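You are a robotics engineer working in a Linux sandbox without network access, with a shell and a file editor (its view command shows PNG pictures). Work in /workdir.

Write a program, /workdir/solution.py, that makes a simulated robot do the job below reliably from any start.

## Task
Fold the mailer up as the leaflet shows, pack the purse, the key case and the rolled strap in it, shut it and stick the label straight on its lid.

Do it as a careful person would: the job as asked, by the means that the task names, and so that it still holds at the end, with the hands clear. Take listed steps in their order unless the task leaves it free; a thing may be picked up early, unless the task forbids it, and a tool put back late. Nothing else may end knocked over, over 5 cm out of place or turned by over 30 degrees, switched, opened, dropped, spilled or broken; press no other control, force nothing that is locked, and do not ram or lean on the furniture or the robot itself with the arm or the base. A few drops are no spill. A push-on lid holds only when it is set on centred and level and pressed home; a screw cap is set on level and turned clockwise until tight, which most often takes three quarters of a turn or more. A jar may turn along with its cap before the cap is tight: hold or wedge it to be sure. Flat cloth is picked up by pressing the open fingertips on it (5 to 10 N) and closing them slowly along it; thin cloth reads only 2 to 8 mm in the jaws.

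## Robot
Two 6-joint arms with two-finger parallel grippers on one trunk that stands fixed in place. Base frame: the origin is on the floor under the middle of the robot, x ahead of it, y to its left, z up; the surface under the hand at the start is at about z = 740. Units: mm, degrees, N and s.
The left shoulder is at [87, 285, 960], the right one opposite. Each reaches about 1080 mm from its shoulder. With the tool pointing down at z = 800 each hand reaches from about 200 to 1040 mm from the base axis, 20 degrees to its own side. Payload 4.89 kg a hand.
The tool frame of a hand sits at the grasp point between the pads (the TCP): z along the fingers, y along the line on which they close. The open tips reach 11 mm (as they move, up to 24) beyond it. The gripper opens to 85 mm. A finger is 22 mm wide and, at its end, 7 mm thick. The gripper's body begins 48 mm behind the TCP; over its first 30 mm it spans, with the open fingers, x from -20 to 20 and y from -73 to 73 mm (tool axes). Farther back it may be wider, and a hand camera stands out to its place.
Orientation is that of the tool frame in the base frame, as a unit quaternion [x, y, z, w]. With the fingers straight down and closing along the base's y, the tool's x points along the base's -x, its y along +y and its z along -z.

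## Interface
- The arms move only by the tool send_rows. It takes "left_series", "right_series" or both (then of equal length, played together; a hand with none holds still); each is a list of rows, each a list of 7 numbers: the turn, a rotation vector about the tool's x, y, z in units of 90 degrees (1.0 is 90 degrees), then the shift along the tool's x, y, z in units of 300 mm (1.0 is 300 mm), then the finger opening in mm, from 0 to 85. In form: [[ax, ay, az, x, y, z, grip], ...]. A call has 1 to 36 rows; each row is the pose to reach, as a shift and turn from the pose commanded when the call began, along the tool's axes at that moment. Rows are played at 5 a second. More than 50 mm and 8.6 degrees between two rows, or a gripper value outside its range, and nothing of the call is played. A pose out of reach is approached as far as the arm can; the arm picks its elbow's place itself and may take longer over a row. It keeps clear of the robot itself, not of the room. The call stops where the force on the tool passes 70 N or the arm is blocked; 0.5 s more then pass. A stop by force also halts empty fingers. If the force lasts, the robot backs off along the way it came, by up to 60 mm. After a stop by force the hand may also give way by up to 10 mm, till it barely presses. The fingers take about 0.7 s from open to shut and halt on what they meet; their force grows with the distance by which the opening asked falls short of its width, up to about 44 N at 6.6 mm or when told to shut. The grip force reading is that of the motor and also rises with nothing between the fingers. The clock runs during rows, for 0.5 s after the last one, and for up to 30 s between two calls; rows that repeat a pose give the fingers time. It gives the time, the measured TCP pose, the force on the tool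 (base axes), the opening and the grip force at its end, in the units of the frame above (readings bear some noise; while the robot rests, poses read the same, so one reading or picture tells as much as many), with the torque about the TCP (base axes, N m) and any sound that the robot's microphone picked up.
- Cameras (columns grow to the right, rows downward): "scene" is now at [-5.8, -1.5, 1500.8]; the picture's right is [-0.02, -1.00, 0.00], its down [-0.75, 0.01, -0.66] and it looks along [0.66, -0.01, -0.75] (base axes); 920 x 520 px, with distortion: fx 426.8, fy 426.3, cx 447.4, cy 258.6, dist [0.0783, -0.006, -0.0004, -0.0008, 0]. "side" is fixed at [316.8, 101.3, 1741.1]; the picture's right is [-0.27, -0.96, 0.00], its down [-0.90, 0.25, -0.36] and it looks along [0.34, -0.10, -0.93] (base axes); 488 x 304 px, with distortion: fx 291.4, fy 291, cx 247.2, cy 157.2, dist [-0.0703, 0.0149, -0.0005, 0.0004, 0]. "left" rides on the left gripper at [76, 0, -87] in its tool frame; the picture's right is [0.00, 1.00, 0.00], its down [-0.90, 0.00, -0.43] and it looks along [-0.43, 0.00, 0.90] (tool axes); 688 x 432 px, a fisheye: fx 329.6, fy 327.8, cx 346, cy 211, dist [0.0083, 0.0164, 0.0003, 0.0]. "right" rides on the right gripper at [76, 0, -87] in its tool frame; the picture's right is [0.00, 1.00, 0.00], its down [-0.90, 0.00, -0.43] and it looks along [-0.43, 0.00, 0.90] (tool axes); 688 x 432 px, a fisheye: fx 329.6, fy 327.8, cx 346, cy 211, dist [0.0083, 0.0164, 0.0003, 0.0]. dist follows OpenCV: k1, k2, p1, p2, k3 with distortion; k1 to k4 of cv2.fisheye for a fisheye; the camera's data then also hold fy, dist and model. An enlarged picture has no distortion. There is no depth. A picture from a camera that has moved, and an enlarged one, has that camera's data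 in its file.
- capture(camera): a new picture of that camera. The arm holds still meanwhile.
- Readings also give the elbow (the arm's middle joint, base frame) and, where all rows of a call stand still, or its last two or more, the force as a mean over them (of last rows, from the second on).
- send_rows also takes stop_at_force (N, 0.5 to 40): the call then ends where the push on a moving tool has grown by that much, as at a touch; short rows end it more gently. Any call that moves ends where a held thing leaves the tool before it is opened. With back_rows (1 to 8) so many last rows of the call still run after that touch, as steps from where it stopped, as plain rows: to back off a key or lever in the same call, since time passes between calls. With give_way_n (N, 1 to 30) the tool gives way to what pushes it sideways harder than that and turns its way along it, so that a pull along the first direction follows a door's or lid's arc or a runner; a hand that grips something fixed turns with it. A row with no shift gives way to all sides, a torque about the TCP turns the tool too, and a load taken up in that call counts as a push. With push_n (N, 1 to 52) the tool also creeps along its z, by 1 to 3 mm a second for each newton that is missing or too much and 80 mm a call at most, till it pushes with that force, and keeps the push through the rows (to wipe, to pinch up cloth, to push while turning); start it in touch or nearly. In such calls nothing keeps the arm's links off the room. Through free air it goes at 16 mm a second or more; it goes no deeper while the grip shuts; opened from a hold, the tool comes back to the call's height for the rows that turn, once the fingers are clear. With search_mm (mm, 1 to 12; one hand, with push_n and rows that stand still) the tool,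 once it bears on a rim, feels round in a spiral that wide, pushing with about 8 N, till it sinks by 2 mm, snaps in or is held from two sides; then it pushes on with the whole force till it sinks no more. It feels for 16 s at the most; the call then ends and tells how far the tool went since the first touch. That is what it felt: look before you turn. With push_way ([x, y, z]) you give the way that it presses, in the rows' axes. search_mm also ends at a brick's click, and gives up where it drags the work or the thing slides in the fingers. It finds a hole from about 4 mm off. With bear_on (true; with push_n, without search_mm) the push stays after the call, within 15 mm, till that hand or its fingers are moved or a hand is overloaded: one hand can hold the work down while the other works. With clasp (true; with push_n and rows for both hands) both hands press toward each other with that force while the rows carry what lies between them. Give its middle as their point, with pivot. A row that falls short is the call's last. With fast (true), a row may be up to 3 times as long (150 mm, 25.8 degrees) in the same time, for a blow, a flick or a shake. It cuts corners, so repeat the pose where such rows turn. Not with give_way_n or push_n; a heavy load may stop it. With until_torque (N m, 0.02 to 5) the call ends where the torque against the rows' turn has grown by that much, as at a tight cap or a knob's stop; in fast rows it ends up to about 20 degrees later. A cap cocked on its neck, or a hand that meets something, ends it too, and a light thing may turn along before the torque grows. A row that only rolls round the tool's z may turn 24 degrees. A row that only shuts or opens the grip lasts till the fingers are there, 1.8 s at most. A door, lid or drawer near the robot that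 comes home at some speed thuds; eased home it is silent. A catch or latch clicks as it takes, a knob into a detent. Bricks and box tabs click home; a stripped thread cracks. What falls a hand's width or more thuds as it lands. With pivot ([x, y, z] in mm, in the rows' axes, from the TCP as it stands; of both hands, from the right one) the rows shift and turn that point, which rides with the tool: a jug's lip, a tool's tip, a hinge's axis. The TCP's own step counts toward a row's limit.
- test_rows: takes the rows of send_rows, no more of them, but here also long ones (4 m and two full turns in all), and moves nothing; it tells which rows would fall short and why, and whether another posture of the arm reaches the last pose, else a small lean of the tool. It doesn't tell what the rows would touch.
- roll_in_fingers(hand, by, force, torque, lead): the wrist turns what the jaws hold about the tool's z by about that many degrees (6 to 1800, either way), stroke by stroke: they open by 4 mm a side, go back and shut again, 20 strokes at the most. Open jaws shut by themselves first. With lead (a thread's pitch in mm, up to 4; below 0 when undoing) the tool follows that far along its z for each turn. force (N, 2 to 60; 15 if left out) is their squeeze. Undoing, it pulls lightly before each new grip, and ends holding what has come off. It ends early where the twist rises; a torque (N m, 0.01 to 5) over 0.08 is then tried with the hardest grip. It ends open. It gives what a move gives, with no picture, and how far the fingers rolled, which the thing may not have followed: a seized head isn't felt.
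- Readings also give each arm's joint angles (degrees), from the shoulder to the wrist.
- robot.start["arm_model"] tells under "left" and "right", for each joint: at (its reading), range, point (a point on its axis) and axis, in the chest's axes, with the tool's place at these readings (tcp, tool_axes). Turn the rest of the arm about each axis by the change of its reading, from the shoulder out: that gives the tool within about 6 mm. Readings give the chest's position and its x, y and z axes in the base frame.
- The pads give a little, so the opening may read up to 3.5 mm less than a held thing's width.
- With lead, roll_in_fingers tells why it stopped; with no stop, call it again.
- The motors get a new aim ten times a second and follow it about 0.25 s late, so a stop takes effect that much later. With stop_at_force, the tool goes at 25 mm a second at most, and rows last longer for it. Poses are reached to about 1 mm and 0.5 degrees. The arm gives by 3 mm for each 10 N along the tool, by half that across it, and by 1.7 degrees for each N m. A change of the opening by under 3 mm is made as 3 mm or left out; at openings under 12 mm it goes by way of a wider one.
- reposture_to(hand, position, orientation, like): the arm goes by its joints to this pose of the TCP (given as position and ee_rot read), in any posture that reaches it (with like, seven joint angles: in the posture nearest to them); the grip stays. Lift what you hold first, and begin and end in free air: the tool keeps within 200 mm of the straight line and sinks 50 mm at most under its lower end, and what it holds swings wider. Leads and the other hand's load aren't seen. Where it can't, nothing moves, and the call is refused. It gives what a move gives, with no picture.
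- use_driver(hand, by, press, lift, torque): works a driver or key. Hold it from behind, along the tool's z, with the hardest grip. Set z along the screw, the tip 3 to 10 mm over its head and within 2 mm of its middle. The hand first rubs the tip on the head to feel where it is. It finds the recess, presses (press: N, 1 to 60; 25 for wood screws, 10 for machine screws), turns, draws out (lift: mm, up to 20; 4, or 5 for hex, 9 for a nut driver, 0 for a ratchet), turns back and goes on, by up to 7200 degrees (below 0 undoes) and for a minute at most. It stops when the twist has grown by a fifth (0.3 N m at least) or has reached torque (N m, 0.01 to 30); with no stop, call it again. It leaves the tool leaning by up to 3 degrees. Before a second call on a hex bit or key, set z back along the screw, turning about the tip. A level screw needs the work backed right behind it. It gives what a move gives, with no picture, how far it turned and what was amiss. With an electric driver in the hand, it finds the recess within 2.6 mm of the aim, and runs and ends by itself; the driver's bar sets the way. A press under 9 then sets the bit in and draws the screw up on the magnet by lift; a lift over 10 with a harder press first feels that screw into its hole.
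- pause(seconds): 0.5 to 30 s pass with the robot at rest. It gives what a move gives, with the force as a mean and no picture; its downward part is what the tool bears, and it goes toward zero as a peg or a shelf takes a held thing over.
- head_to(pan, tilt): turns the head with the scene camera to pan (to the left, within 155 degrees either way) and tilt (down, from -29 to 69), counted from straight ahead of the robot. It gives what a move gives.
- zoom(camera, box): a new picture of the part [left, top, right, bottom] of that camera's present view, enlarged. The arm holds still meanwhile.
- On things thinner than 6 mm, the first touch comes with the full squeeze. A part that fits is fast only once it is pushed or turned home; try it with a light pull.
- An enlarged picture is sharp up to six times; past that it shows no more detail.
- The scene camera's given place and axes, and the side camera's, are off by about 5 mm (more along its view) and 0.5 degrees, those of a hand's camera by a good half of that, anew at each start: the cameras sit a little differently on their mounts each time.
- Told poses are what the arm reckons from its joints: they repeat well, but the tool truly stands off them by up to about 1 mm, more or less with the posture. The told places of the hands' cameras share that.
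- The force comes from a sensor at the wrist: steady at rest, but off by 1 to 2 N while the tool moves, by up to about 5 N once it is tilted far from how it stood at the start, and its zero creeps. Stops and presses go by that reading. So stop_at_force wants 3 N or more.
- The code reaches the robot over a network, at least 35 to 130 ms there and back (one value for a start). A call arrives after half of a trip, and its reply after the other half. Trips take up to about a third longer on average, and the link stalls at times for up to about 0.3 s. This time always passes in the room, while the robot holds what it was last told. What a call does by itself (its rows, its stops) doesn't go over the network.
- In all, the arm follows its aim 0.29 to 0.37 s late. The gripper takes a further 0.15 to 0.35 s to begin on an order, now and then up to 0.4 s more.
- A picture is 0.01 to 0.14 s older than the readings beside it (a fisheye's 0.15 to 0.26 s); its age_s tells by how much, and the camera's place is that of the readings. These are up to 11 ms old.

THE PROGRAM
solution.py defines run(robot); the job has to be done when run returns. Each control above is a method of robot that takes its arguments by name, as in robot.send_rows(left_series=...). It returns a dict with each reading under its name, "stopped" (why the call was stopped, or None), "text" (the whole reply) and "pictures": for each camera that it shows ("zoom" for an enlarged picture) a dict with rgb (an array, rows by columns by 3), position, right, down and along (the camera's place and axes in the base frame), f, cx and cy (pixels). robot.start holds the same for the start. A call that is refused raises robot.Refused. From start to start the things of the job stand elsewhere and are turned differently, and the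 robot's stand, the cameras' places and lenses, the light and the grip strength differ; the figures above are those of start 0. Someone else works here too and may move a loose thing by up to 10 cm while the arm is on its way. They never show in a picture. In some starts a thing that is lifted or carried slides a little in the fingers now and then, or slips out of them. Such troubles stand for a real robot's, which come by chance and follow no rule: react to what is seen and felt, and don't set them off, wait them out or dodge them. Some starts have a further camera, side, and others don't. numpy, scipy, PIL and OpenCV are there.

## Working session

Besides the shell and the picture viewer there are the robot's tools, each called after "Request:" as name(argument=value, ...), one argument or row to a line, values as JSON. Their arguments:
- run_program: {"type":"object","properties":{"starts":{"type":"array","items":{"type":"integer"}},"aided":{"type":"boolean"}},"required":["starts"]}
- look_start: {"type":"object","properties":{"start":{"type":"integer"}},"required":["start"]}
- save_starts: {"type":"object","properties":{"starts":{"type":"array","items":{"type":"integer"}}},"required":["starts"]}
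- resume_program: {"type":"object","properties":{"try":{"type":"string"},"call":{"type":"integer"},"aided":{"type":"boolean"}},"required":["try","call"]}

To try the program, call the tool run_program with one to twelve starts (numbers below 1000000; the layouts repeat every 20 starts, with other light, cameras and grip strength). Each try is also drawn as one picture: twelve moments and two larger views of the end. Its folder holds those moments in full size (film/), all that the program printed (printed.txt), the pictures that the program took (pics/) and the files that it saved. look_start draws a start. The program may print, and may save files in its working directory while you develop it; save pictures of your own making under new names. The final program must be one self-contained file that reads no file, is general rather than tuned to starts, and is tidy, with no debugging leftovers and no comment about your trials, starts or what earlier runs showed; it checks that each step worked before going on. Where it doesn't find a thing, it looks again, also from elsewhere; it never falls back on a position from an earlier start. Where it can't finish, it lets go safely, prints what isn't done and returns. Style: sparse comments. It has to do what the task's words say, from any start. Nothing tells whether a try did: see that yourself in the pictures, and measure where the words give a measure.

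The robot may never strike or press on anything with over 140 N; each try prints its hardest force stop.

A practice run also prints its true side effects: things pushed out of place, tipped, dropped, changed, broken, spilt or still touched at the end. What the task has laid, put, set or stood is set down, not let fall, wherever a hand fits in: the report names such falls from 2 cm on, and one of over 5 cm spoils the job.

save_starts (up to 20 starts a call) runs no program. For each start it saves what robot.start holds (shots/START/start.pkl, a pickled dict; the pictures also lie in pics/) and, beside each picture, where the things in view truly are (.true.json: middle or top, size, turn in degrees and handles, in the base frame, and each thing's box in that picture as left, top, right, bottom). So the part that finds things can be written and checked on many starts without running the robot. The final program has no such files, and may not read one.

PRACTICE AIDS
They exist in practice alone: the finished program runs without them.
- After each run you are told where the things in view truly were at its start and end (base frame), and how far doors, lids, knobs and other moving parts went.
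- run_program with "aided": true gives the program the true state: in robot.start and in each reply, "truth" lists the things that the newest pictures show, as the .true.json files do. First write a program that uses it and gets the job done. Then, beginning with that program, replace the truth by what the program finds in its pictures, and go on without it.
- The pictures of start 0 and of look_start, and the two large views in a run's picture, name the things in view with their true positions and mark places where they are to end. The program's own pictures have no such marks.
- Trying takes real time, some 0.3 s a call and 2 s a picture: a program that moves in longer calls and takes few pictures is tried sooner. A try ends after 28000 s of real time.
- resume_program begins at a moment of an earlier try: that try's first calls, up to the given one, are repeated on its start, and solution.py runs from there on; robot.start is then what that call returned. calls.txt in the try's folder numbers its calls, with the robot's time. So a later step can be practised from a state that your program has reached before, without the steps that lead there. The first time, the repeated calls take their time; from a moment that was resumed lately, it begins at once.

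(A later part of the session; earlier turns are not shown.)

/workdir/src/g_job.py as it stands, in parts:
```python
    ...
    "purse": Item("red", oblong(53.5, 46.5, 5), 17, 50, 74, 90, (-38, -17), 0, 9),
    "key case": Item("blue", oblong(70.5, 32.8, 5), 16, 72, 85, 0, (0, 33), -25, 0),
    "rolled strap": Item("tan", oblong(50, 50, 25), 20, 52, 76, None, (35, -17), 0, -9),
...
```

View /workdir/pics/m.png

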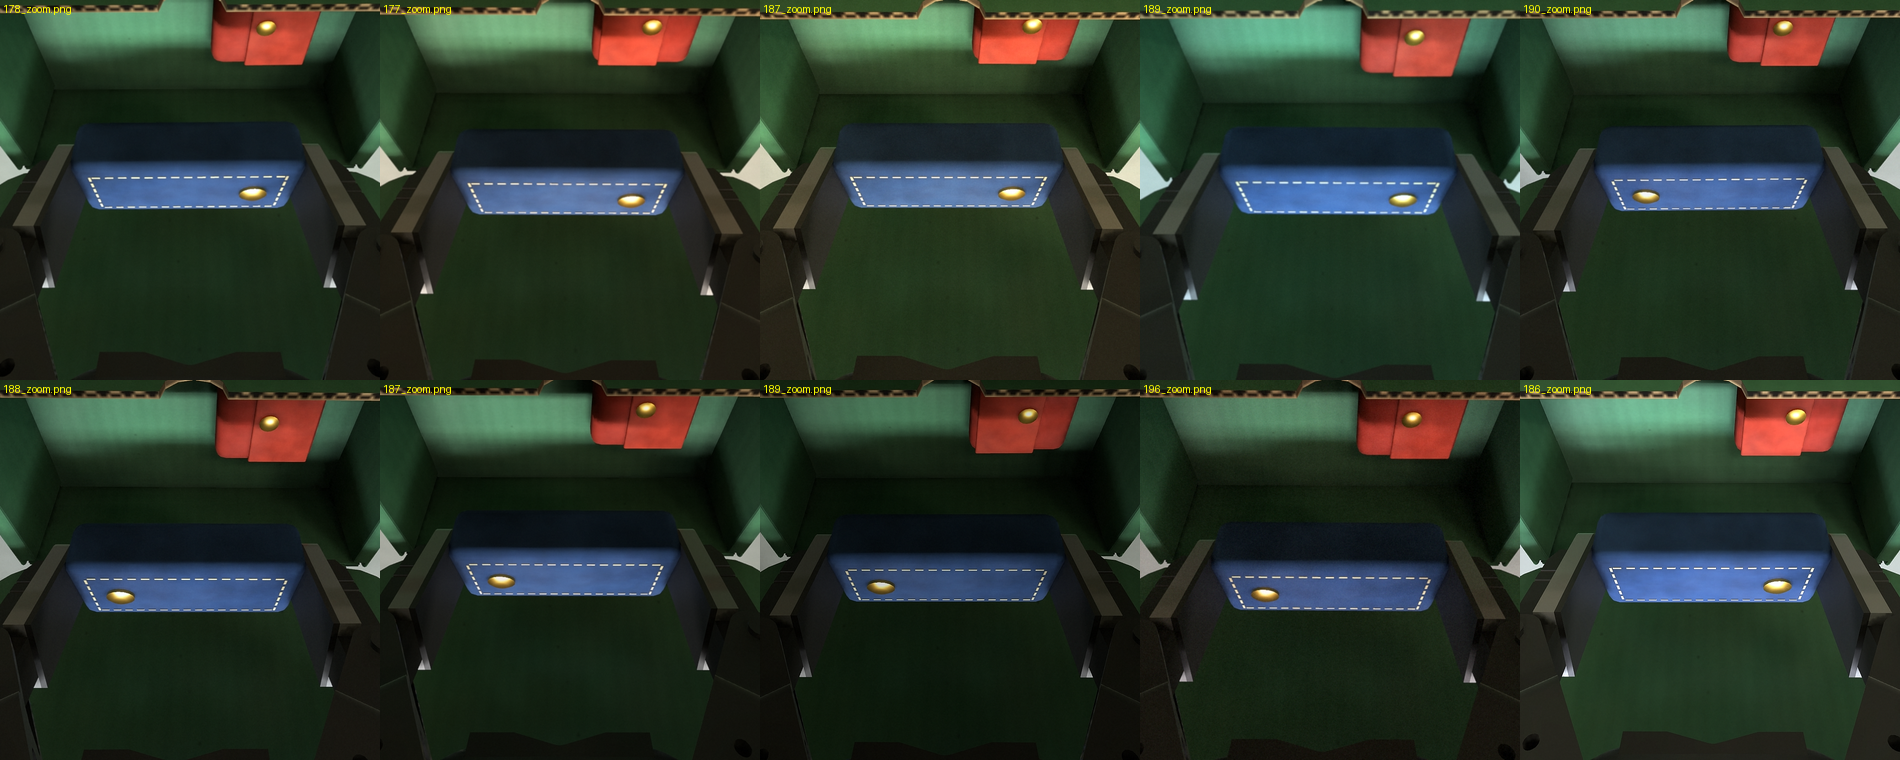

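View /workdir/runs/085_start284007/film.png

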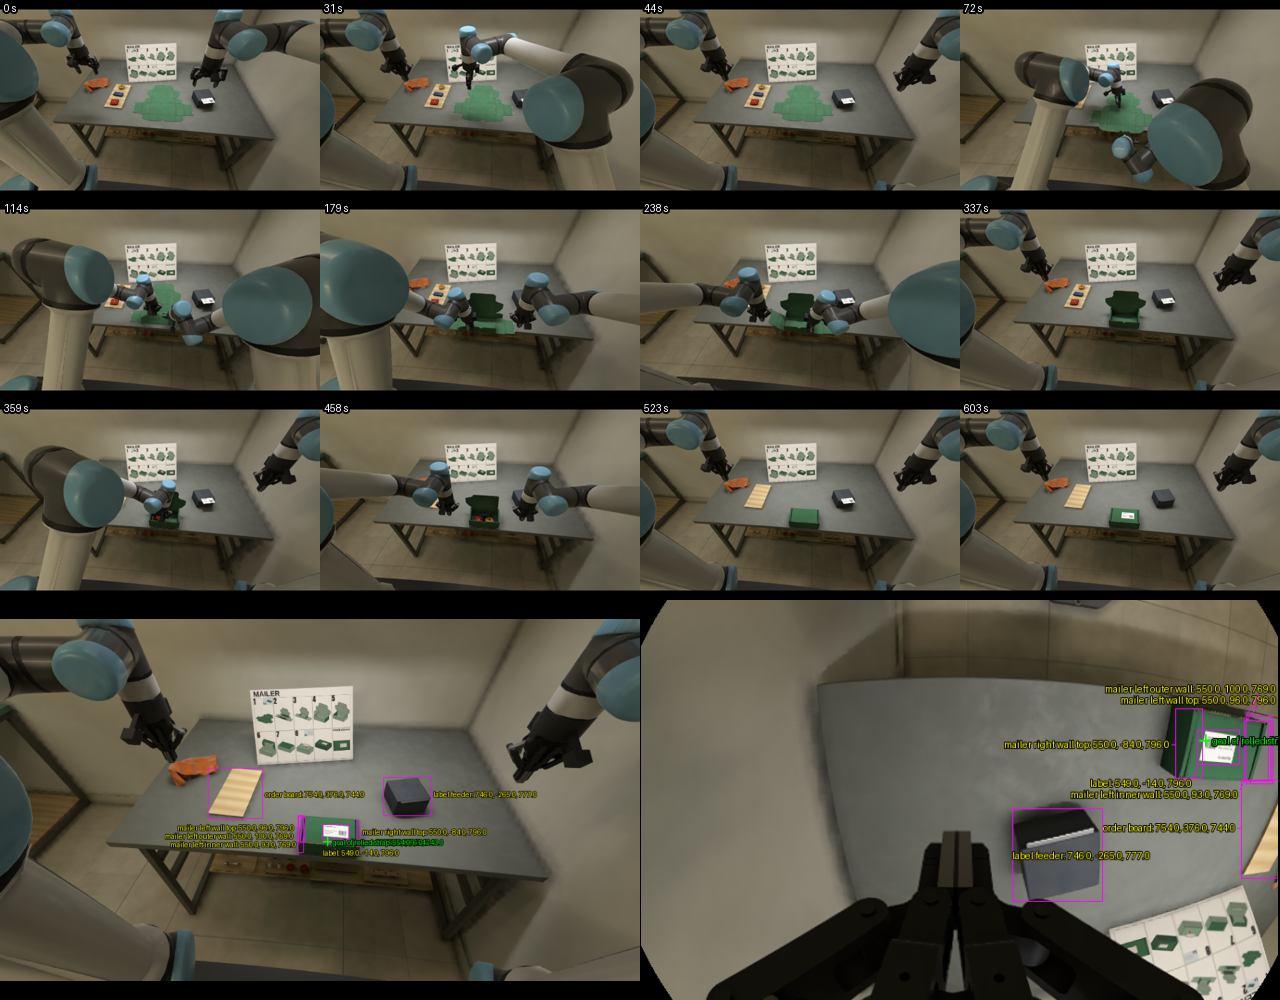

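```bash
cd /workdir && cat dev/mk.sh; ls dev; cat dev/pic.py; sed -n 145,166p runs/085_start284007/calls.txt; grep -h -A14 "== 15" runs/084_start207014/log.txt | cut -c1-220
```

```text
#!/bin/bash
# mk.sh [last step] [run folder, first step]
cd /workdir; cat src/*.py dev/devkit.py > solution.py; echo "LAST = ${1:-99}" >> solution.py
if [ -n "$2" ]; then python3 - "$2" "$3" <<'P'
import sys, pickle, base64, zlib
b = pickle.load(open(f'runs/{sys.argv[1]}/dev.pkl', 'rb'))['states'][int(sys.argv[2])]
open('solution.py', 'a').write(f"RESUME = ({sys.argv[2]}, {base64.b64encode(zlib.compress(b))!r})\n"); print('resume at call', pickle.loads(b)[0])
P
fi
[ -f dev/extra.py ] && cat dev/extra.py >> solution.py
python3 -m py_compile solution.py
arm.py
b_model_old.py
cal.pkl
cam.py
clear.py
devkit.py
devkit_old.py
e1.py
e2.py
e3.py
env.py
extra_shut.py
extra_spoil.py
extra_spoil2.py
keypics.py
lab.py
layouts.json
lib0.py
lib1.py
m.py
m_fold.py
m_fold2.py
mk.sh
mont.py
pic.py
s1.py
s2.py
s3.py
s4.py
s5.py
show.sh
src_061
src_069
src_080
src_084
sum.py
t1.py
t10.py
t11.py
t12.py
t13.py
t14.py
t15.py
t16.py
t17.py
t18.py
t2.py
t3.py
t4.py
t5.py
t6.py
t7.py
t8.py
t9.py
u1.py
u2.py
u3.py
u4.py
"""pic.py run call call ... -> montage of the pictures taken at those calls"""
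import sys,glob,pickle,subprocess
d=glob.glob(f'/workdir/runs/{sys.argv[1]}')[0]; D=pickle.load(open(d+'/dev.pkl','rb'))
pics=sorted(f for f in glob.glob(d+'/pics/*.png') if '/000_' not in f); by={t[0]:f for t,f in zip(D['truths'],pics)}
print(*[by[int(n)] for n in sys.argv[2:]])
145 359.5 s send_rows
146 362.2 s send_rows
147 362.2 s zoom
148 364.1 s send_rows
149 364.1 s zoom
150 366.4 s send_rows
151 368.9 s send_rows
152 368.9 s zoom
153 370.1 s send_rows
154 371.8 s send_rows
155 373.3 s send_rows
156 377.2 s send_rows
157 377.3 s zoom
158 381.5 s send_rows
159 384.2 s send_rows
160 384.2 s zoom
161 386.0 s send_rows
162 386.1 s zoom
163 388.1 s send_rows
164 391.1 s send_rows
165 391.1 s zoom
166 392.3 s send_rows
== 15 pack the key case call 149 t379
  sight#152 key case rest9 [-378.1  133.6   -2.1] sh0.85 true [-377.7  133.5   18.    -2.     0. ] from [-380.7  134.5]
  sight#157 key case rest83 [ -0.1 -18.3   0.1] sh0.84 true [  0.3 -15.5  90.   -0.    0. ] from [  0. -14.]
    #158 > stopped in row 5 (left hand): the force on the tool changed by as much as was asked; the c
  sight#160 key case rest3 [-0.1 31.   0.9] sh0.41 true [ 0.3 32.5 12.  -0.   0. ] from [ 0. 33.]
  look#162 pack [653.7  11.2 -90. ] err[-0.2 -0.3  0. ] sh0.81 b~90  | bw=89 fw=90 lbe=90 lfe=90 liw=86 low=90 lwt=94
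== 16 pack the rolled strap call 162 t403
  sight#165 rolled strap rest9 [-382.7  218.1  -78.7] sh0.67 true [-382.6  218.5   19.  -177.     0. ] from [-388.6  218.5]
  sight#170 rolled strap rest84 [ 25.  -14.6 -85.9] sh0.84 true [  25.2  -13.8   94.  -177.     0. ] from [ 24.5 -14. ]
    #171 > stopped in row 5 (left hand): the force on the tool changed by as much as was asked; the c
  sight#173 rolled strap rest3 [ 33.2 -16.4 -77.5] sh0.62 true [  33.2  -16.8   13.  -177.     0. ] from [ 35. -17.]
  look#175 pack [653.8  11.1 -90. ] err[-0.1 -0.2  0. ] sh0.80 b~90  | bw=89 fw=90 lbe=90 lfe=90 liw=86 low=90 lwt=94
== 17 fold the tuck flap call 175 t427
  look#177 hold [653.7  11.2 -90. ] err[-0.2 -0.3 -0. ] sh0.79 b~90  | bw=89 fw=90 lbe=90 lfe=90 liw=86 low=90 lwt=94
  look#179 fold_tuck [654.4  10.7 -90.1] err[ 0.3 -0.6 -0.1] sh0.68 b~90  | bw=89 fw=90 lbe=90 lfe=90 liw=86 low=90 lwt=94 rfe=90 riw=87
```

```bash
cd /workdir && for d in runs/08[014]_*; do echo -n "${d:5} "; grep -hE "sight#.* (purse|key case|rolled strap) rest(3 |8)" $d/log.txt | sed -E 's/.*sight#[0-9]+ (.).* rest([0-9]+) \[ *([-0-9.]+) +([-0-9.]+).*sh([0-9.]+) true \[ *([-0-9.]+) +([-0-9.]+) +([-0-9.]+).*/\1\2:\4\/\7(\5)/' | tr '\n' ' '; echo; done
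```

```text
080_start11018 
080_start12019 p84:-14.9/-14.3(0.58) p3:-17./-17.3(0.72) k83:-14.7/-15.1(0.53) k3:33.7/32.9(0.61) r84:-16.4/-15.9(0.77) r3:-17.2/-17.9(0.75) 
080_start20001 p84:-15.6/-15.9(0.65) p3:-17.9/-17.8(0.71) k83:-15.6/-14.4(0.72) k3:34.5/33.6(0.62) r84:-12.7/-12.2(0.79) r3:-15.6/-16.3(0.66) 
080_start31007 
080_start42008 p84:-15.7/-15.3(0.58) p3:-17.3/-17.3(0.73) k83:-17.2/-14.4(0.81) k3:32.6/32.6(0.48) r84:-15.6/-14.(0.74) r3:-17.4/-17.(0.64) 
080_start5010 p84:-13.3/-13.4(0.56) p3:-15.8/-16.3(0.73) k83:-11.8/-16.7(0.49) k3:31.8/31.3(0.59) r84:-11.5/-15.2(0.63) r3:-16./-17.3(0.75) 
080_start53012 p84:-12.3/-11.7(0.67) p3:-14.7/-14.7(0.72) k83:-10.9/-12.8(0.51) k3:32.7/35.2(0.46) r84:-19.2/-11.9(0.39) r3:-15.2/-15.(0.63) 
080_start7013 p84:-14.9/-15.4(0.65) p3:-17.5/-18.4(0.70) k83:-14.2/-15.7(0.63) k3:32.4/32.3(0.55) r84:-15./-14.9(0.54) r3:-16./-18.(0.67) 
081_start108009 p84:-14.2/-13.7(0.47) p3:-15.8/-15.7(0.70) k83:-13.2/-14.5(0.54) k3:33./32.5(0.64) r84:-14.3/-14.9(0.74) r3:-17.9/-17.9(0.61) 
081_start11018 p84:-12.7/-13.6(0.68) p3:-16.3/-16.6(0.70) k83:-12.1/-16.6(0.48) k3:29.9/30.4(0.55) r84:-13./-16.8(0.50) r3:-17.5/-19.8(0.71) 
081_start119016 p84:-13.6/-13.5(0.66) p3:-16.9/-16.5(0.68) k83:-13.4/-12.6(0.69) k3:34.2/34.4(0.59) r84:-12.3/-12.2(0.82) r3:-16.5/-15.2(0.63) 
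081_start31007 p84:-13.6/-13.6(0.65) p3:-16.2/-16.6(0.65) k83:-12.4/-16.4(0.59) k3:31.8/31.6(0.52) r84:-15.2/-13.8(0.79) r3:-16.5/-16.8(0.62) 
081_start64002 p84:-13.4/-13.3(0.62) p3:-16.5/-16.3(0.72) k83:-12.8/-12.1(0.61) k3:35./34.9(0.51) r84:-12.3/-15.2(0.58) r3:-17.1/-18.2(0.66) 
081_start75003 p84:-14./-13.7(0.55) p3:-16.1/-15.7(0.73) k83:-13.6/-14.6(0.51) k3:34.1/33.4(0.66) r84:-11.5/-15.2(0.70) r3:-16.2/-17.1(0.62) 
081_start86005 p84:-14.3/-15.1(0.72) p3:-15.5/-18.1(0.47) k83:-12.1/-13.2(0.49) k3:34.8/34.8(0.56) r84:-15.3/-13.9(0.77) r3:-15./-17.(0.73) 
081_start97006 p84:-15.4/-15.6(0.69) p3:-19.2/-19.6(0.71) k83:-14.8/-15.7(0.50) k3:30.2/31.3(0.53) r84:-13.7/-13.(0.80) r3:-15.4/-15.9(0.64) 
084_start141008 p84:-15.5/-16.(0.68) p3:-16.5/-18.(0.61) k83:-10.7/-16.3(0.54) k3:32./32.7(0.55) r84:-12.7/-12.(0.79) r3:-15.7/-15.(0.64) 
084_start163019 p84:-16./-16.7(0.68) p3:-18.9/-18.7(0.71) k83:-14.1/-13.(0.59) k3:33.8/35.(0.45) r84:-15.7/-14.8(0.71) r3:-17.3/-17.9(0.76) 
084_start174000 p84:-13.6/-15.1(0.75) p3:-17./-17.(0.73) k83:-13.3/-13.2(0.51) k3:33.9/33.8(0.62) r84:-14.5/-14.7(0.82) r3:-16.9/-16.7(0.63) 
084_start185004 p84:-14.6/-16.4(0.65) p3:-19.8/-19.4(0.72) k83:-15.5/-13.6(0.81) k3:34.5/34.4(0.61) r84:-14.6/-13.2(0.79) r3:-16.4/-16.3(0.61) 
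084_start196011 p84:-14.6/-16.2(0.67) p3:-18.5/-19.1(0.72) k83:-13.9/-15.6(0.54) k3:30.4/32.4(0.45) r84:-10.7/-15.2(0.58) r3:-15.2/-17.2(0.77) 
084_start207014 p84:-15.5/-16.4(0.67) p3:-19.8/-19.4(0.67) k83:-18.3/-15.5(0.84) k3:31./32.5(0.41) r84:-14.6/-13.8(0.84) r3:-16.4/-16.8(0.62) 
084_start218017 p84:-12.8/-14.(0.65) p3:-17./-16.9(0.73) k83:-12.6/-15.3(0.57) k3:29.7/31.7(0.46) r84:-15./-14.7(0.56) r3:-16.3/-16.8(0.70) 
084_start64002 p84:-15.3/-15.2(0.64) p3:-17.8/-18.2(0.73) k83:-16./-15.(0.71) k3:33.1/33.(0.48) r84:-15.3/-16.6(0.64) r3:-18.1/-19.6(0.68) 
```

```bash
cd /workdir && cp -r src dev/src_085 && cat src/d_view.py src/e_eyes.py
```

```text
# ---------------------------------------------------------------- pictures

# log(red / green) and log(blue / green) of the colours on the table
HUES = {"grey": (0, 0), "green": (-0.38, -0.24), "teal": (-0.5, 0.08), "wood": (0.12, -0.27), "tan": (0.31, -0.55),
        "orange": (0.62, -0.62), "red": (0.9, -0.2), "blue": (-0.27, 0.36)}


class View:
    """A picture with its camera."""

    def __init__(self, picture, tint=(0.0, 0.0)):
        self.rgb, self.tint = picture["rgb"], np.float32(tint)
        self.position = np.array(picture["position"], float)
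        self.axes = np.array([picture[k] for k in ("right", "down", "along")], float)
        self.focal = np.array([picture["f"], picture.get("fy") or picture["f"]], float)
        self.centre = np.array([picture["cx"], picture["cy"]], float)
        self.dist, self.fisheye = picture.get("dist"), picture.get("model") == "fisheye"
        self.maps = {}

    def corrected(self, fix):
        """The view with its camera shifted (mm) and turned (degrees) in its own axes."""
        view = copy.copy(self)
        view.position = self.position + fix[:3] @ self.axes
        view.axes = cv2.Rodrigues(np.radians(fix[3:]))[0] @ self.axes
        return view

    def project(self, points):
        d = (np.asarray(points, float) - self.position) @ self.axes.T
        k = self.dist
        if self.fisheye:
            r = np.hypot(d[..., 0], d[..., 1]) + 1e-9
            t = np.arctan2(r, d[..., 2])
            q = d[..., :2] * (t * (1 + k[0] * t ** 2 + k[1] * t ** 4 + k[2] * t ** 6 + k[3] * t ** 8) / r)[..., None]
        else:
            q = d[..., :2] / np.maximum(d[..., 2:], 1.0)
            if k is not None:
                a, b = q[..., 0], q[..., 1]
                r2 = np.minimum(a * a + b * b, 4)
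                s = 1 + k[0] * r2 + k[1] * r2 ** 2 + k[4] * r2 ** 3
                q = np.stack([a * s + 2 * k[2] * a * b + k[3] * (r2 + 2 * a * a),
                              b * s + k[2] * (r2 + 2 * b * b) + 2 * k[3] * a * b], -1)
        return q * self.focal + self.centre

    def sample(self, points, image):
        return pick(image, self.project(points))

    def chroma(self):
        level = np.log(cv2.GaussianBlur(self.rgb.astype(np.float32), (0, 0), 0.7) + 15)
        return level[..., ::2] - level[..., 1:2] - self.tint

    def likeness(self, colour):
        """0 to 1 for each pixel."""
        if colour not in self.maps:
            if colour == "white":
                level = self.rgb.min(2).astype(np.float32)
                like = (level / np.percentile(level, 99.7) - 0.55) / 0.3
            else:
                own = np.float32(HUES[colour])
                off = self.chroma() - own
                like = np.min([1 + off @ (own - h) / np.sum((own - h) ** 2)
                               for h in np.float32([h for k, h in HUES.items() if k != colour])], 0)
            self.maps[colour] = np.clip(like, 0, 1).astype(np.float32)
        return self.maps[colour]


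def pick(image, pixels):
    """Values of an image at an array of pixel places; zero outside it."""
    q = np.clip(pixels, -9, 9999).astype(np.float32)
    out = cv2.remap(image, q if q.ndim == 3 else q.reshape(1, -1, 2), None, cv2.INTER_LINEAR)
    return out.reshape(q.shape[:-1] + out.shape[2:])


def grid(xs, ys, z):
    X, Y = np.meshgrid(xs, ys, indexing="ij")
    return np.stack([X, Y, np.full(X.shape, float(z))], -1)


def paint(shape, outlines):
    mask = np.zeros(shape[:2], np.uint8)
    for outline in outlines:
        cv2.fillPoly(mask, [np.int32(np.clip(outline, -9999, 9999) * 8)], 1, shift=3)
    return mask


# ---------------------------------------------------------------- shapes, and finding them

def beaded(outline, pitch=3.0):
    """Points along a closed outline."""
    outline = np.array(outline, float)
    return np.vstack([np.linspace(a, b, int(np.linalg.norm(b - a) / pitch) + 1, endpoint=False)
                      for a, b in zip(outline, np.roll(outline, -1, 0))])


def oblong(long, wide, radius=0.1):
    arc = np.radians(np.linspace(0, 90, 7 if radius > 1 else 1))
    return beaded([(s * (long / 2 - radius) + radius * np.cos(a + n * np.pi / 2),
                    t * (wide / 2 - radius) + radius * np.sin(a + n * np.pi / 2))
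                   for n, (s, t) in enumerate([(1, 1), (-1, 1), (-1, -1), (1, -1)]) for a in arc], 2.0)


RIMS = {name: beaded(panel[3]) for name, panel in NET.items()}


def placed(place, points):
    return np.asarray(points, float) @ turn(UP, place[2]).T + [place[0], place[1], TABLE]


def prism(outline, *heights):
    """A shape gives its faces in the base frame for a place (x, y, yaw) and an eye."""
    faces = [np.c_[outline, np.full(len(outline), h)] for h in heights]
    return lambda place, eye: [placed(place, face) for face in faces]


def mailer(folds, free=(), panels=tuple(NET)):
    """The green faces of the mailer; the angles of the free folds follow x, y and yaw in the place."""
    def faces(place, eye):
        now = {**folds, **dict(zip(free, place[3:]))}
        Q, origin = turn(UP, place[2]), placed(place, [0, 0, 0])
        out = []
        for name in panels:
            P, t = panel_pose(name, now)
            P, t = Q @ P, Q @ t + origin
            out.append(RIMS[name] @ P[:, :2].T + t + P[:, 2] * np.sign((eye - t) @ P[:, 2]) * CARD / 2)
        return out
    return faces


def search(view, colour, shape, around, span, yaws, step, height):
    """The place within `span` at which a shape's silhouette best covers a colour, and its score (up to 1)."""
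    def cast(faces):
        z = TABLE + height - view.position[2]
        return [(view.position + (f - view.position) * z / (f[:, 2:] - view.position[2]))[:, :2] - around[:2]
                for f in faces]

    outlines = [cast(shape([*around[:2], yaw, *around[3:]], view.position)) for yaw in yaws]
    half = int(max(np.abs(f).max() for faces in outlines for f in faces) / step) + 5
    xs, ys = (np.arange(-n, n + 1) * step for n in (np.broadcast_to(span, 2) / step).astype(int) + half)
    top = view.sample(grid(around[0] + xs, around[1] + ys, TABLE + height), view.likeness(colour))
    best = (None, -1)
    for yaw, faces in zip(yaws, outlines):
        body = paint((2 * half + 1,) * 2, [f[:, ::-1] / step + half for f in faces])
        band = cv2.dilate(body, np.ones((7, 7), np.uint8)) - body
        scores = cv2.matchTemplate(top, np.float32(body / body.sum() - band / band.sum()), cv2.TM_CCORR)
        _, score, _, (j, i) = cv2.minMaxLoc(scores)
        if score > best[1]:
            best = (np.array([around[0] + xs[i + half], around[1] + ys[j + half], yaw, *around[3:]]), score)
    return best


def find_edges(view, colour, faces, reach):
    """Pairs silhouette points with the colour's edges within `reach` mm. Gives the misfit (mm) as a function of
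    the view and the faces, and the number of points looked at."""
    outlines = [view.project(f) for f in faces]
    mask = paint(view.rgb.shape, outlines)
    normals = []
    for q in outlines:
        along = np.roll(q, -1, 0) - np.roll(q, 1, 0)
        across = along[:, ::-1] * [1, -1] / (np.linalg.norm(along, axis=1, keepdims=True) + 1e-9)
        normals.append(across * np.sign(np.sum(across * (q - q.mean(0)))))
    q, normals = np.vstack(outlines), np.vstack(normals)
    scale = view.focal[0] / np.linalg.norm(faces[0].mean(0) - view.position)
    wide, far = max(2, int(1.2 * scale)), int(reach * scale) + 1
    free = ~pick(mask, q[:, None] + normals[:, None] * np.arange(2, 2 * wide + 3)[:, None]).any(1)
    shown = ((q > 2 * wide) & (q < np.array(mask.shape[::-1]) - 2 * wide)).all(1)
    chosen = np.flatnonzero(free & shown)
    if not len(chosen):
        return (lambda view, faces: np.zeros(0)), 1
    steps = np.arange(-far - wide, far + wide + 1)
    sums = np.cumsum(pick(view.likeness(colour), q[chosen, None] + normals[chosen, None] * steps[:, None]), 1)
    drop = (2 * sums[:, wide:-wide] - sums[:, :-2 * wide] - sums[:, 2 * wide:]) / wide
    offsets = steps[wide:-wide] + 0.5
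    peak = np.argmax(drop * (1 - 0.3 * np.abs(offsets) / far), 1)
    weight = np.maximum(drop - 0.6 * drop[np.arange(len(peak)), peak, None], 0)
    weight *= np.abs(np.arange(len(offsets)) - peak[:, None]) <= wide
    good = (drop[np.arange(len(peak)), peak] > 0.35) & (peak > 0) & (peak < len(offsets) - 1)
    kept = chosen[good]
    targets = q[kept] + normals[kept] * (weight[good] @ offsets / weight[good].sum(1))[:, None]
    return (lambda view, faces: np.sum((view.project(np.vstack(faces)[kept]) - targets) * normals[kept], 1) / scale,
            len(chosen))


def solve(errors, x, pull, soft):
    """Robust least squares; `pull` draws each unknown toward zero."""
    for _ in range(2):
        now = errors(x)
        slopes = np.array([errors(x + d) - now for d in np.eye(len(x)) * 0.01]).T / 0.01
        step = np.zeros(len(x))
        for ease in (8, 4, 2, 1, 1, 1):
            weighted = slopes.T / (1 + ((now + slopes @ step) / (soft * ease)) ** 2)
            step = -np.linalg.solve(weighted @ slopes + np.diag(pull ** 2), weighted @ now + pull ** 2 * x)
        x = x + step
    return x


def refine(view, colour, shapes, place, reaches=(8, 3, 2)):
    """Fits the silhouettes of shapes to a colour's edges. Gives their place and the share of them that fits."""
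    def errors(at):
        return np.concatenate([misfit(view, shape(at, view.position)) for shape, misfit in zip(shapes, misfits)])

    place = np.array(place, float)
    for reach in reaches:
        misfits, counts = zip(*(find_edges(view, colour, shape(place, view.position), reach) for shape in shapes))
        place += solve(lambda d: errors(place + d), 0 * place, 0 * place + 0.1, reach / 3)
    return place, np.sum(np.abs(errors(place)) < 1.2) / sum(counts)


def fold_angle(view, place, folds, name):
    """The angle at which a panel's brown cut edge shows, or None."""
    scale = view.focal[0] / np.linalg.norm(placed(place, UP) - view.position)
    redness = cv2.GaussianBlur(view.chroma()[..., 0], (0, 0), 0.6 * scale)
    lines = cv2.morphologyEx(redness, cv2.MORPH_TOPHAT, np.ones((2 * int(3 * scale) + 1,) * 2, np.uint8))
    lines = cv2.GaussianBlur(np.minimum(lines, 0.4), (0, 0), scale)
    rim = RIMS[name]
    along = np.roll(rim, -1, 0) - rim
    rim = rim[(np.abs(along[:, 0]) > np.abs(along[:, 1])) & (np.abs(rim[:, 1]) > abs(rim[:, 1].mean()))]
    angles = np.arange(-40, 130, 2)
    poses = [panel_pose(name, {**folds, name: angle}) for angle in angles]
    scores = [view.sample(placed(place, rim @ P[:, :2].T + t), lines).mean() for P, t in poses]
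    return angles[np.argmax(scores)] if max(scores) > 0.07 else None


def lid_angle(view, place, folds):
    """The angle at which the lid best fills the green of a view from the side."""
    def misfit(angle):
        faces = mailer({**folds, "lid": angle, "tuck": np.interp(angle, [62, 70], [48, 92])})(place, view.position)
        return np.abs(paint(view.rgb.shape, map(view.project, faces)) - view.likeness("green")).mean()
    return min(range(-9, 91, 3), key=misfit)


class Eyes:
    """Takes pictures, with each camera's mounting error and colour cast taken out."""

    def __init__(self, rig):
        self.rig = rig
        self.fix = {c: np.zeros(6) for c in ("scene", *HANDS)}
        self.tint = {c: np.zeros(2) for c in self.fix}
        self.whole = {c: View(rig.robot.start["pictures"][c]) for c in self.fix}
        self.mount = {}
        for hand in HANDS:
            p, R = rig.measured(hand)
            self.mount[hand] = R.T @ (self.whole[hand].position - p), self.whole[hand].axes @ R

    def taken(self, camera, reply, key):
        self.rig.note(reply)
        return View(reply["pictures"][key], self.tint[camera]).corrected(self.fix[camera])

    def capture(self, camera):
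        reply = self.rig.robot.capture(camera=camera)
        self.whole[camera] = View(reply["pictures"][camera])
        return self.taken(camera, reply, camera)

    def zoom(self, camera, points, margin=20):
        """An enlarged picture of some points in the base frame."""
        whole = self.whole[camera]
        if camera in HANDS:
            p, R = self.rig.measured(camera)
            whole.position, whole.axes = p + R @ self.mount[camera][0], self.mount[camera][1] @ R.T
        around = np.vstack([np.asarray(points) + d for d in np.r_[np.eye(3), -np.eye(3)] * margin])
        q, size = whole.corrected(self.fix[camera]).project(around), np.array(whole.rgb.shape[1::-1])
        low = np.clip(q.min(0), 0, size - 40)
        box = [int(x) for x in (*low, *np.clip(q.max(0), low + 40, size))]
        return self.taken(camera, self.rig.robot.zoom(camera=camera, box=box), "zoom")

    def balance(self, camera, view, bare):
        """Takes the colour at most of some points on the table as grey."""
        hues = view.sample(bare.reshape(-1, 3), view.chroma())
        hues = hues[hues.any(1)]
        gaps = np.abs(hues - np.median(hues, 0)).max(1)
        self.tint[camera] = view.tint + np.median(hues[gaps <= np.median(gaps)], 0)
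        view.tint, view.maps = np.float32(self.tint[camera]), {}

    def calibrate(self, looks, place):
        """Fits the mounting errors to views of the flat blank. False where the views disagree."""
        blank, eye, n = mailer({}), looks[0][1].position, len(looks)
        own = [list(self.fix).index(camera) for camera, _ in looks]
        # Unknowns: a small error for each look, one for each mount, the blank's place and each look's edge blur.
        doubt = np.array([[0.6] * 3 + [0.08] * 3] * n + [[5, 5, 8] + [0.5] * 3] + [[2.5] * 3 + [0.3] * 3] * 2)

        def unpack(x):
            fixes = x[:doubt.size].reshape(-1, 6) * doubt
            views = [view.corrected(fixes[i] + fixes[n + own[i]]) for i, (_, view) in enumerate(looks)]
            return views, blank(place + x[doubt.size:-n], eye), fixes[n:]

        def errors(x):
            views, faces, _ = unpack(x)
            return np.concatenate([misfit(view, faces) + blur for view, misfit, blur in zip(views, misfits, x[-n:])])

        x = np.zeros(doubt.size + 3 + n)
        misfits = []
        for _, view in looks:
            rough = search(view, "green", blank, place, 48, place[2] + np.r_[-4:5:2], 3, CARD)[0]
            rough = refine(view, "green", [blank], rough, (8, 6))[0]
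            misfits.append(find_edges(view, "green", blank(rough, eye), 7)[0])
        for soft, reach in ((2, 6), (2, 3), (0.8, 3)):
            x = solve(errors, x, np.r_[np.ones(doubt.size), np.full(3 + n, 0.01)], soft)
            views, faces, fixes = unpack(x)
            misfits, counts = zip(*(find_edges(view, "green", faces, reach) for view in views))
        shares = [np.sum(np.abs(misfit(view, faces) + blur) < 1) / count
                  for view, misfit, count, blur in zip(views, misfits, counts, x[-n:])]
        if min(shares) < 0.45 or np.abs(x[:doubt.size]).max() > 4.5:
            return False
        for camera, fix in zip(self.fix, fixes):
            self.fix[camera] = self.fix[camera] + fix
        return True


def table_edge(view, xs, ys):
    """The near edge of the table top as (x where y is 0, slope)."""
    level = np.log(cv2.cvtColor(view.rgb, cv2.COLOR_RGB2GRAY) + np.float32(5))
    best = (-np.inf, None)
    for slope in np.arange(-0.07, 0.07, 0.003):
        points = grid(xs, ys - ys.mean(), TABLE)
        points[..., 0] += slope * points[..., 1]
        across = view.sample(points + [0, ys.mean(), 0], level)
        rise = np.median(across[4:] - across[:-4], axis=1)
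        if rise.max() > best[0]:
            best = (rise.max(), (xs[rise.argmax() + 2] - slope * ys.mean(), slope))
    return best[1]
```

```bash
cd /workdir && cat src/f_ways.py
```

```text
# ---------------------------------------------------------------- the ways of the fingertips

WALLS = {"front": 90, "back": 90}
ERECT = {**WALLS, **{f"{side} {part}": 90 for side in SIDE.values()
                     for part in ("front ear", "back ear", "outer", "top", "inner")}}
LID_TOP = 56.3


def sweep(name, hinge, angles, at, R, folds=None, **contact):
    """Follows a panel round a crease; `at` and `R` may depend on the angle."""
    def get(value, angle):
        return value(angle) if callable(value) else value
    return [(touching(name, {**(folds or {}), hinge: a}, get(at, a), get(R, a), **contact), get(R, a)) for a in angles]


def about_back(angle, point):
    crease = np.array([0, 54, CARD / 2])
    return crease + turn([-1, 0, 0], angle) @ (point - crease)


def under(start, rise):
    """From beyond the table's edge to just under the card that overhangs it."""
    p, R = start
    return [(p + [0, -36, rise], R, 0), (p + [0, -32, 0], R), (p + [0, 0, -5], R)]


def floor_way(angle):
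    R = stance(0, -10 + angle / 6, -36 + angle / 5)
    return about_back(angle, touching("front", {}, (55, -97), turn([1, 0, 0], angle) @ R)), R


def front_way():
    return sweep("front", "front", np.r_[0:146:8, 151], (50, -97),
                 lambda a: stance(0, np.interp(a, [0, 90], [-10, 8]),
                                  np.interp(a, [0, 90, 110, 160], [-36, -40, -40, -25])))


def back_way():
    """Under the raised lid's right side, over the top and down to the back wall itself."""
    rise = sweep("tuck", "back", np.r_[28:131:6], lambda a: (np.interp(a, [40, 90], [64, 50]), 232), stance(0, 40),
                 also=("lid", "right wing"))
    for f in np.arange(1, 9) / 8:
        rise += sweep("back", "back", [128], (50 - 50 * f, 232 - 134 * f), stance(0, 40 - 25 * f, 22 * f),
                      also=("lid", "tuck", "right wing"))
    return rise + sweep("back", "back", np.r_[134:155:5], (0, 98), stance(0, 15, 22))


def low_on_ear(name, folds, R, height, out):
    u, v = np.sign(NET[name][3][0])
    up = height
    for _ in range(3):
        tip = touching(name, folds, (u * out, v * (54 + up)), R)
        up += height - tip[2]
    return tip, R


def front_ear_way(s):
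    name = SIDE[s] + " front ear"
    way = [low_on_ear(name, {**WALLS, name: a}, stance(0, 6 * s), 14, 125) for a in np.r_[-32:171:12.5, 175]]
    p, R = way[0]
    return [(p + [s * 50, -10, 80], R, 0), (p + [s * 20, -10, 0], R), *way, *way[-3:7:-2],
            (way[8][0] + [s * 10, 0, 65], R)]


def back_ear_way(s, back):
    """Pushing low keeps the back wall upright; the wrist leans out to pass the wing."""
    name, knots = SIDE[s] + " back ear", [-10, 15, 35, 60, 90, 140]
    way = [low_on_ear(name, {"back": back, name: a},
                      stance(0, s * np.interp(a, knots, [41, 41, 38, 24, 8, 6]),
                             np.interp(a, knots, [8, -3, -15, -23, -18, -13])),
                      np.interp(a, [60, 140], [12, 7.5]), np.interp(a, [30, 70], [128, 126]))
           for a in np.r_[-7:171:12.5, 178]]
    p, R = way[0]
    return [([s * 175, 30, 100], R), *[(p + d, R) for d in ([s * 32, 24, 60], [s * 15, 24, 12], [0, 24, 0])],
            *way, *way[-3:4:-2], (way[5][0] + [s * 20, -20, 60], way[5][1])]


def raise_way(s):
    way = sweep(SIDE[s] + " inner", SIDE[s] + " outer", np.r_[0:91:7.5, 94],
                lambda a: (s * np.interp(a, [0, 60], [175, 189]), np.interp(a, [0, 60], [-37, -39])),
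                lambda a: stance(0, s * np.interp(a, [0, 60], [-12, 0]), np.interp(a, [0, 60], [-36, -40])))
    return [*under(way[0], 70), *way, *way[-3:4:-2], (way[4][0] + [s * 20, -40, 10], way[4][1])]


def roll_way(s):
    """The outer finger stands the side up and tips its inner wall over the ears."""
    side, way = SIDE[s], []
    for outer, over in [(a, 0) for a in range(30, 91, 10)] + [(90, a) for a in range(10, 101, 10)]:
        folds = {side + " outer": outer, side + " top": 0.55 * over, side + " inner": 0.45 * over}
        a, grip = np.radians(outer), np.interp(outer, [40, 80], [15, 55])
        at = s * (207 - 13 * np.sin(a) + 10 * np.cos(a)), np.interp(outer, [60, 90], [-10, -5])
        way.append((touching(side + " inner", folds, at, stance(), grip, finger=s), stance(), grip))
    return [(way[0][0] + [s * 5, -60, 10], stance(), 15), (way[0][0] + [s * 5, 0, 0], stance()), *way]


def astride(s, gap, lean, depth, grip=None, out=94.8):
    """Jaws round a side wall, the outer pad on its top edge at `depth` from the tip."""
    R = stance(0, s * lean)
    return np.array([s * out, -3, 56]) + R[:, 2] * depth + s * R[:, 1] * gap / 2, R, grip or gap


def on_tuck(angle, back=0):
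    """Jaws on the tuck flap. The lid yields backward as the flap comes down, which keeps the wrist off the table."""
    lid = np.interp(angle, [45, 92], [0, -11])
    R = turn([1, 0, 0], lid + angle) @ stance(90, 40)
    return on_panel("tuck", {**ERECT, "lid": lid, "tuck": angle}, 35, 229) - R[:, 2] * back, R


def wing_way(s):
    knots = [-10, 45, 90, 135, 175]
    return sweep(SIDE[s] + " wing", SIDE[s] + " wing", np.r_[-10:167:12, 172], (s * 117, 156),
                 lambda a: stance(0, s * np.interp(a, knots, [12, 25, 33, 29, 22]),
                                  np.interp(a, knots, [18, 10, -4, -25, -36])), ERECT)


def shut_way():
    """One finger bears on the lid, the other curls the tuck in behind the front wall."""
    way, knots = [], [-3, 0, 15, 30, 45, 50, 55, 62, 70]
    for lid in np.r_[-3, 0:71:5]:
        tuck = np.interp(lid, knots, [42, 50, 68, 86, 106, 114, 117, 117, 111])
        R = stance(90, 0, np.interp(lid, knots, [14, 14, 14, 10, 0, -4, -9, -15, -22]))
        gap = np.interp(lid, [0, 45], [-1, -4.2])
        way.append((touching("tuck", {**ERECT, "lid": lid, "tuck": tuck}, (0, 242.6), R, 40, 1, gap), R, 40))
    return way


def on_lid(angle, lean, along, grip):
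    R = stance(90, 0, lean)
    return touching("lid", {**ERECT, "lid": angle}, (0, 109 + along), R, grip, -1), R, grip


def level(tilt, skew=0):
    """Fingers along +v and `tilt` below level, one above the other."""
    return turn([1, 0, 0], -tilt) @ turn(UP, skew) @ stance(90, 0, -90)


def swept(way):
    """Points that a shut hand passes through on a way."""
    body = [[x, y, -d] for x, y, d in ((0, 62, 100), (0, -62, 100), (-57, 20, 104), (-57, -20, 104), (0, 38, 125),
                                       (0, -38, 125), (100, 13, 104), (100, -13, 104))]
    hand = np.vstack([finger_points(0, 1)[2::12], finger_points(0, -1)[2::12], finger_points(0, 1)[8::36],
                      finger_points(0, -1)[8::36], body])
    return np.vstack([hand @ R.T + tip for tip, R, *_ in way])


def card_points(folds):
    return np.vstack(mailer(folds)([0, 0, 0], UP * 9999))[::3] - UP * TABLE
```

```bash
cd /workdir && sed -i 's/16, 72, 85, 0, (0, 33), -25, 0)/16, 72, 85, 0, (0, 35), -25, 0)/' src/g_job.py && cat src/*.py > solution.py && diff solution.py runs/085_start284007/solution.py; python3 -c "import solution"
```

```text
733c733
<     "key case": Item("blue", oblong(70.5, 32.8, 5), 16, 72, 85, 0, (0, 35), -25, 0),
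---
>     "key case": Item("blue", oblong(70.5, 32.8, 5), 16, 72, 85, 0, (0, 33), -25, 0),
```

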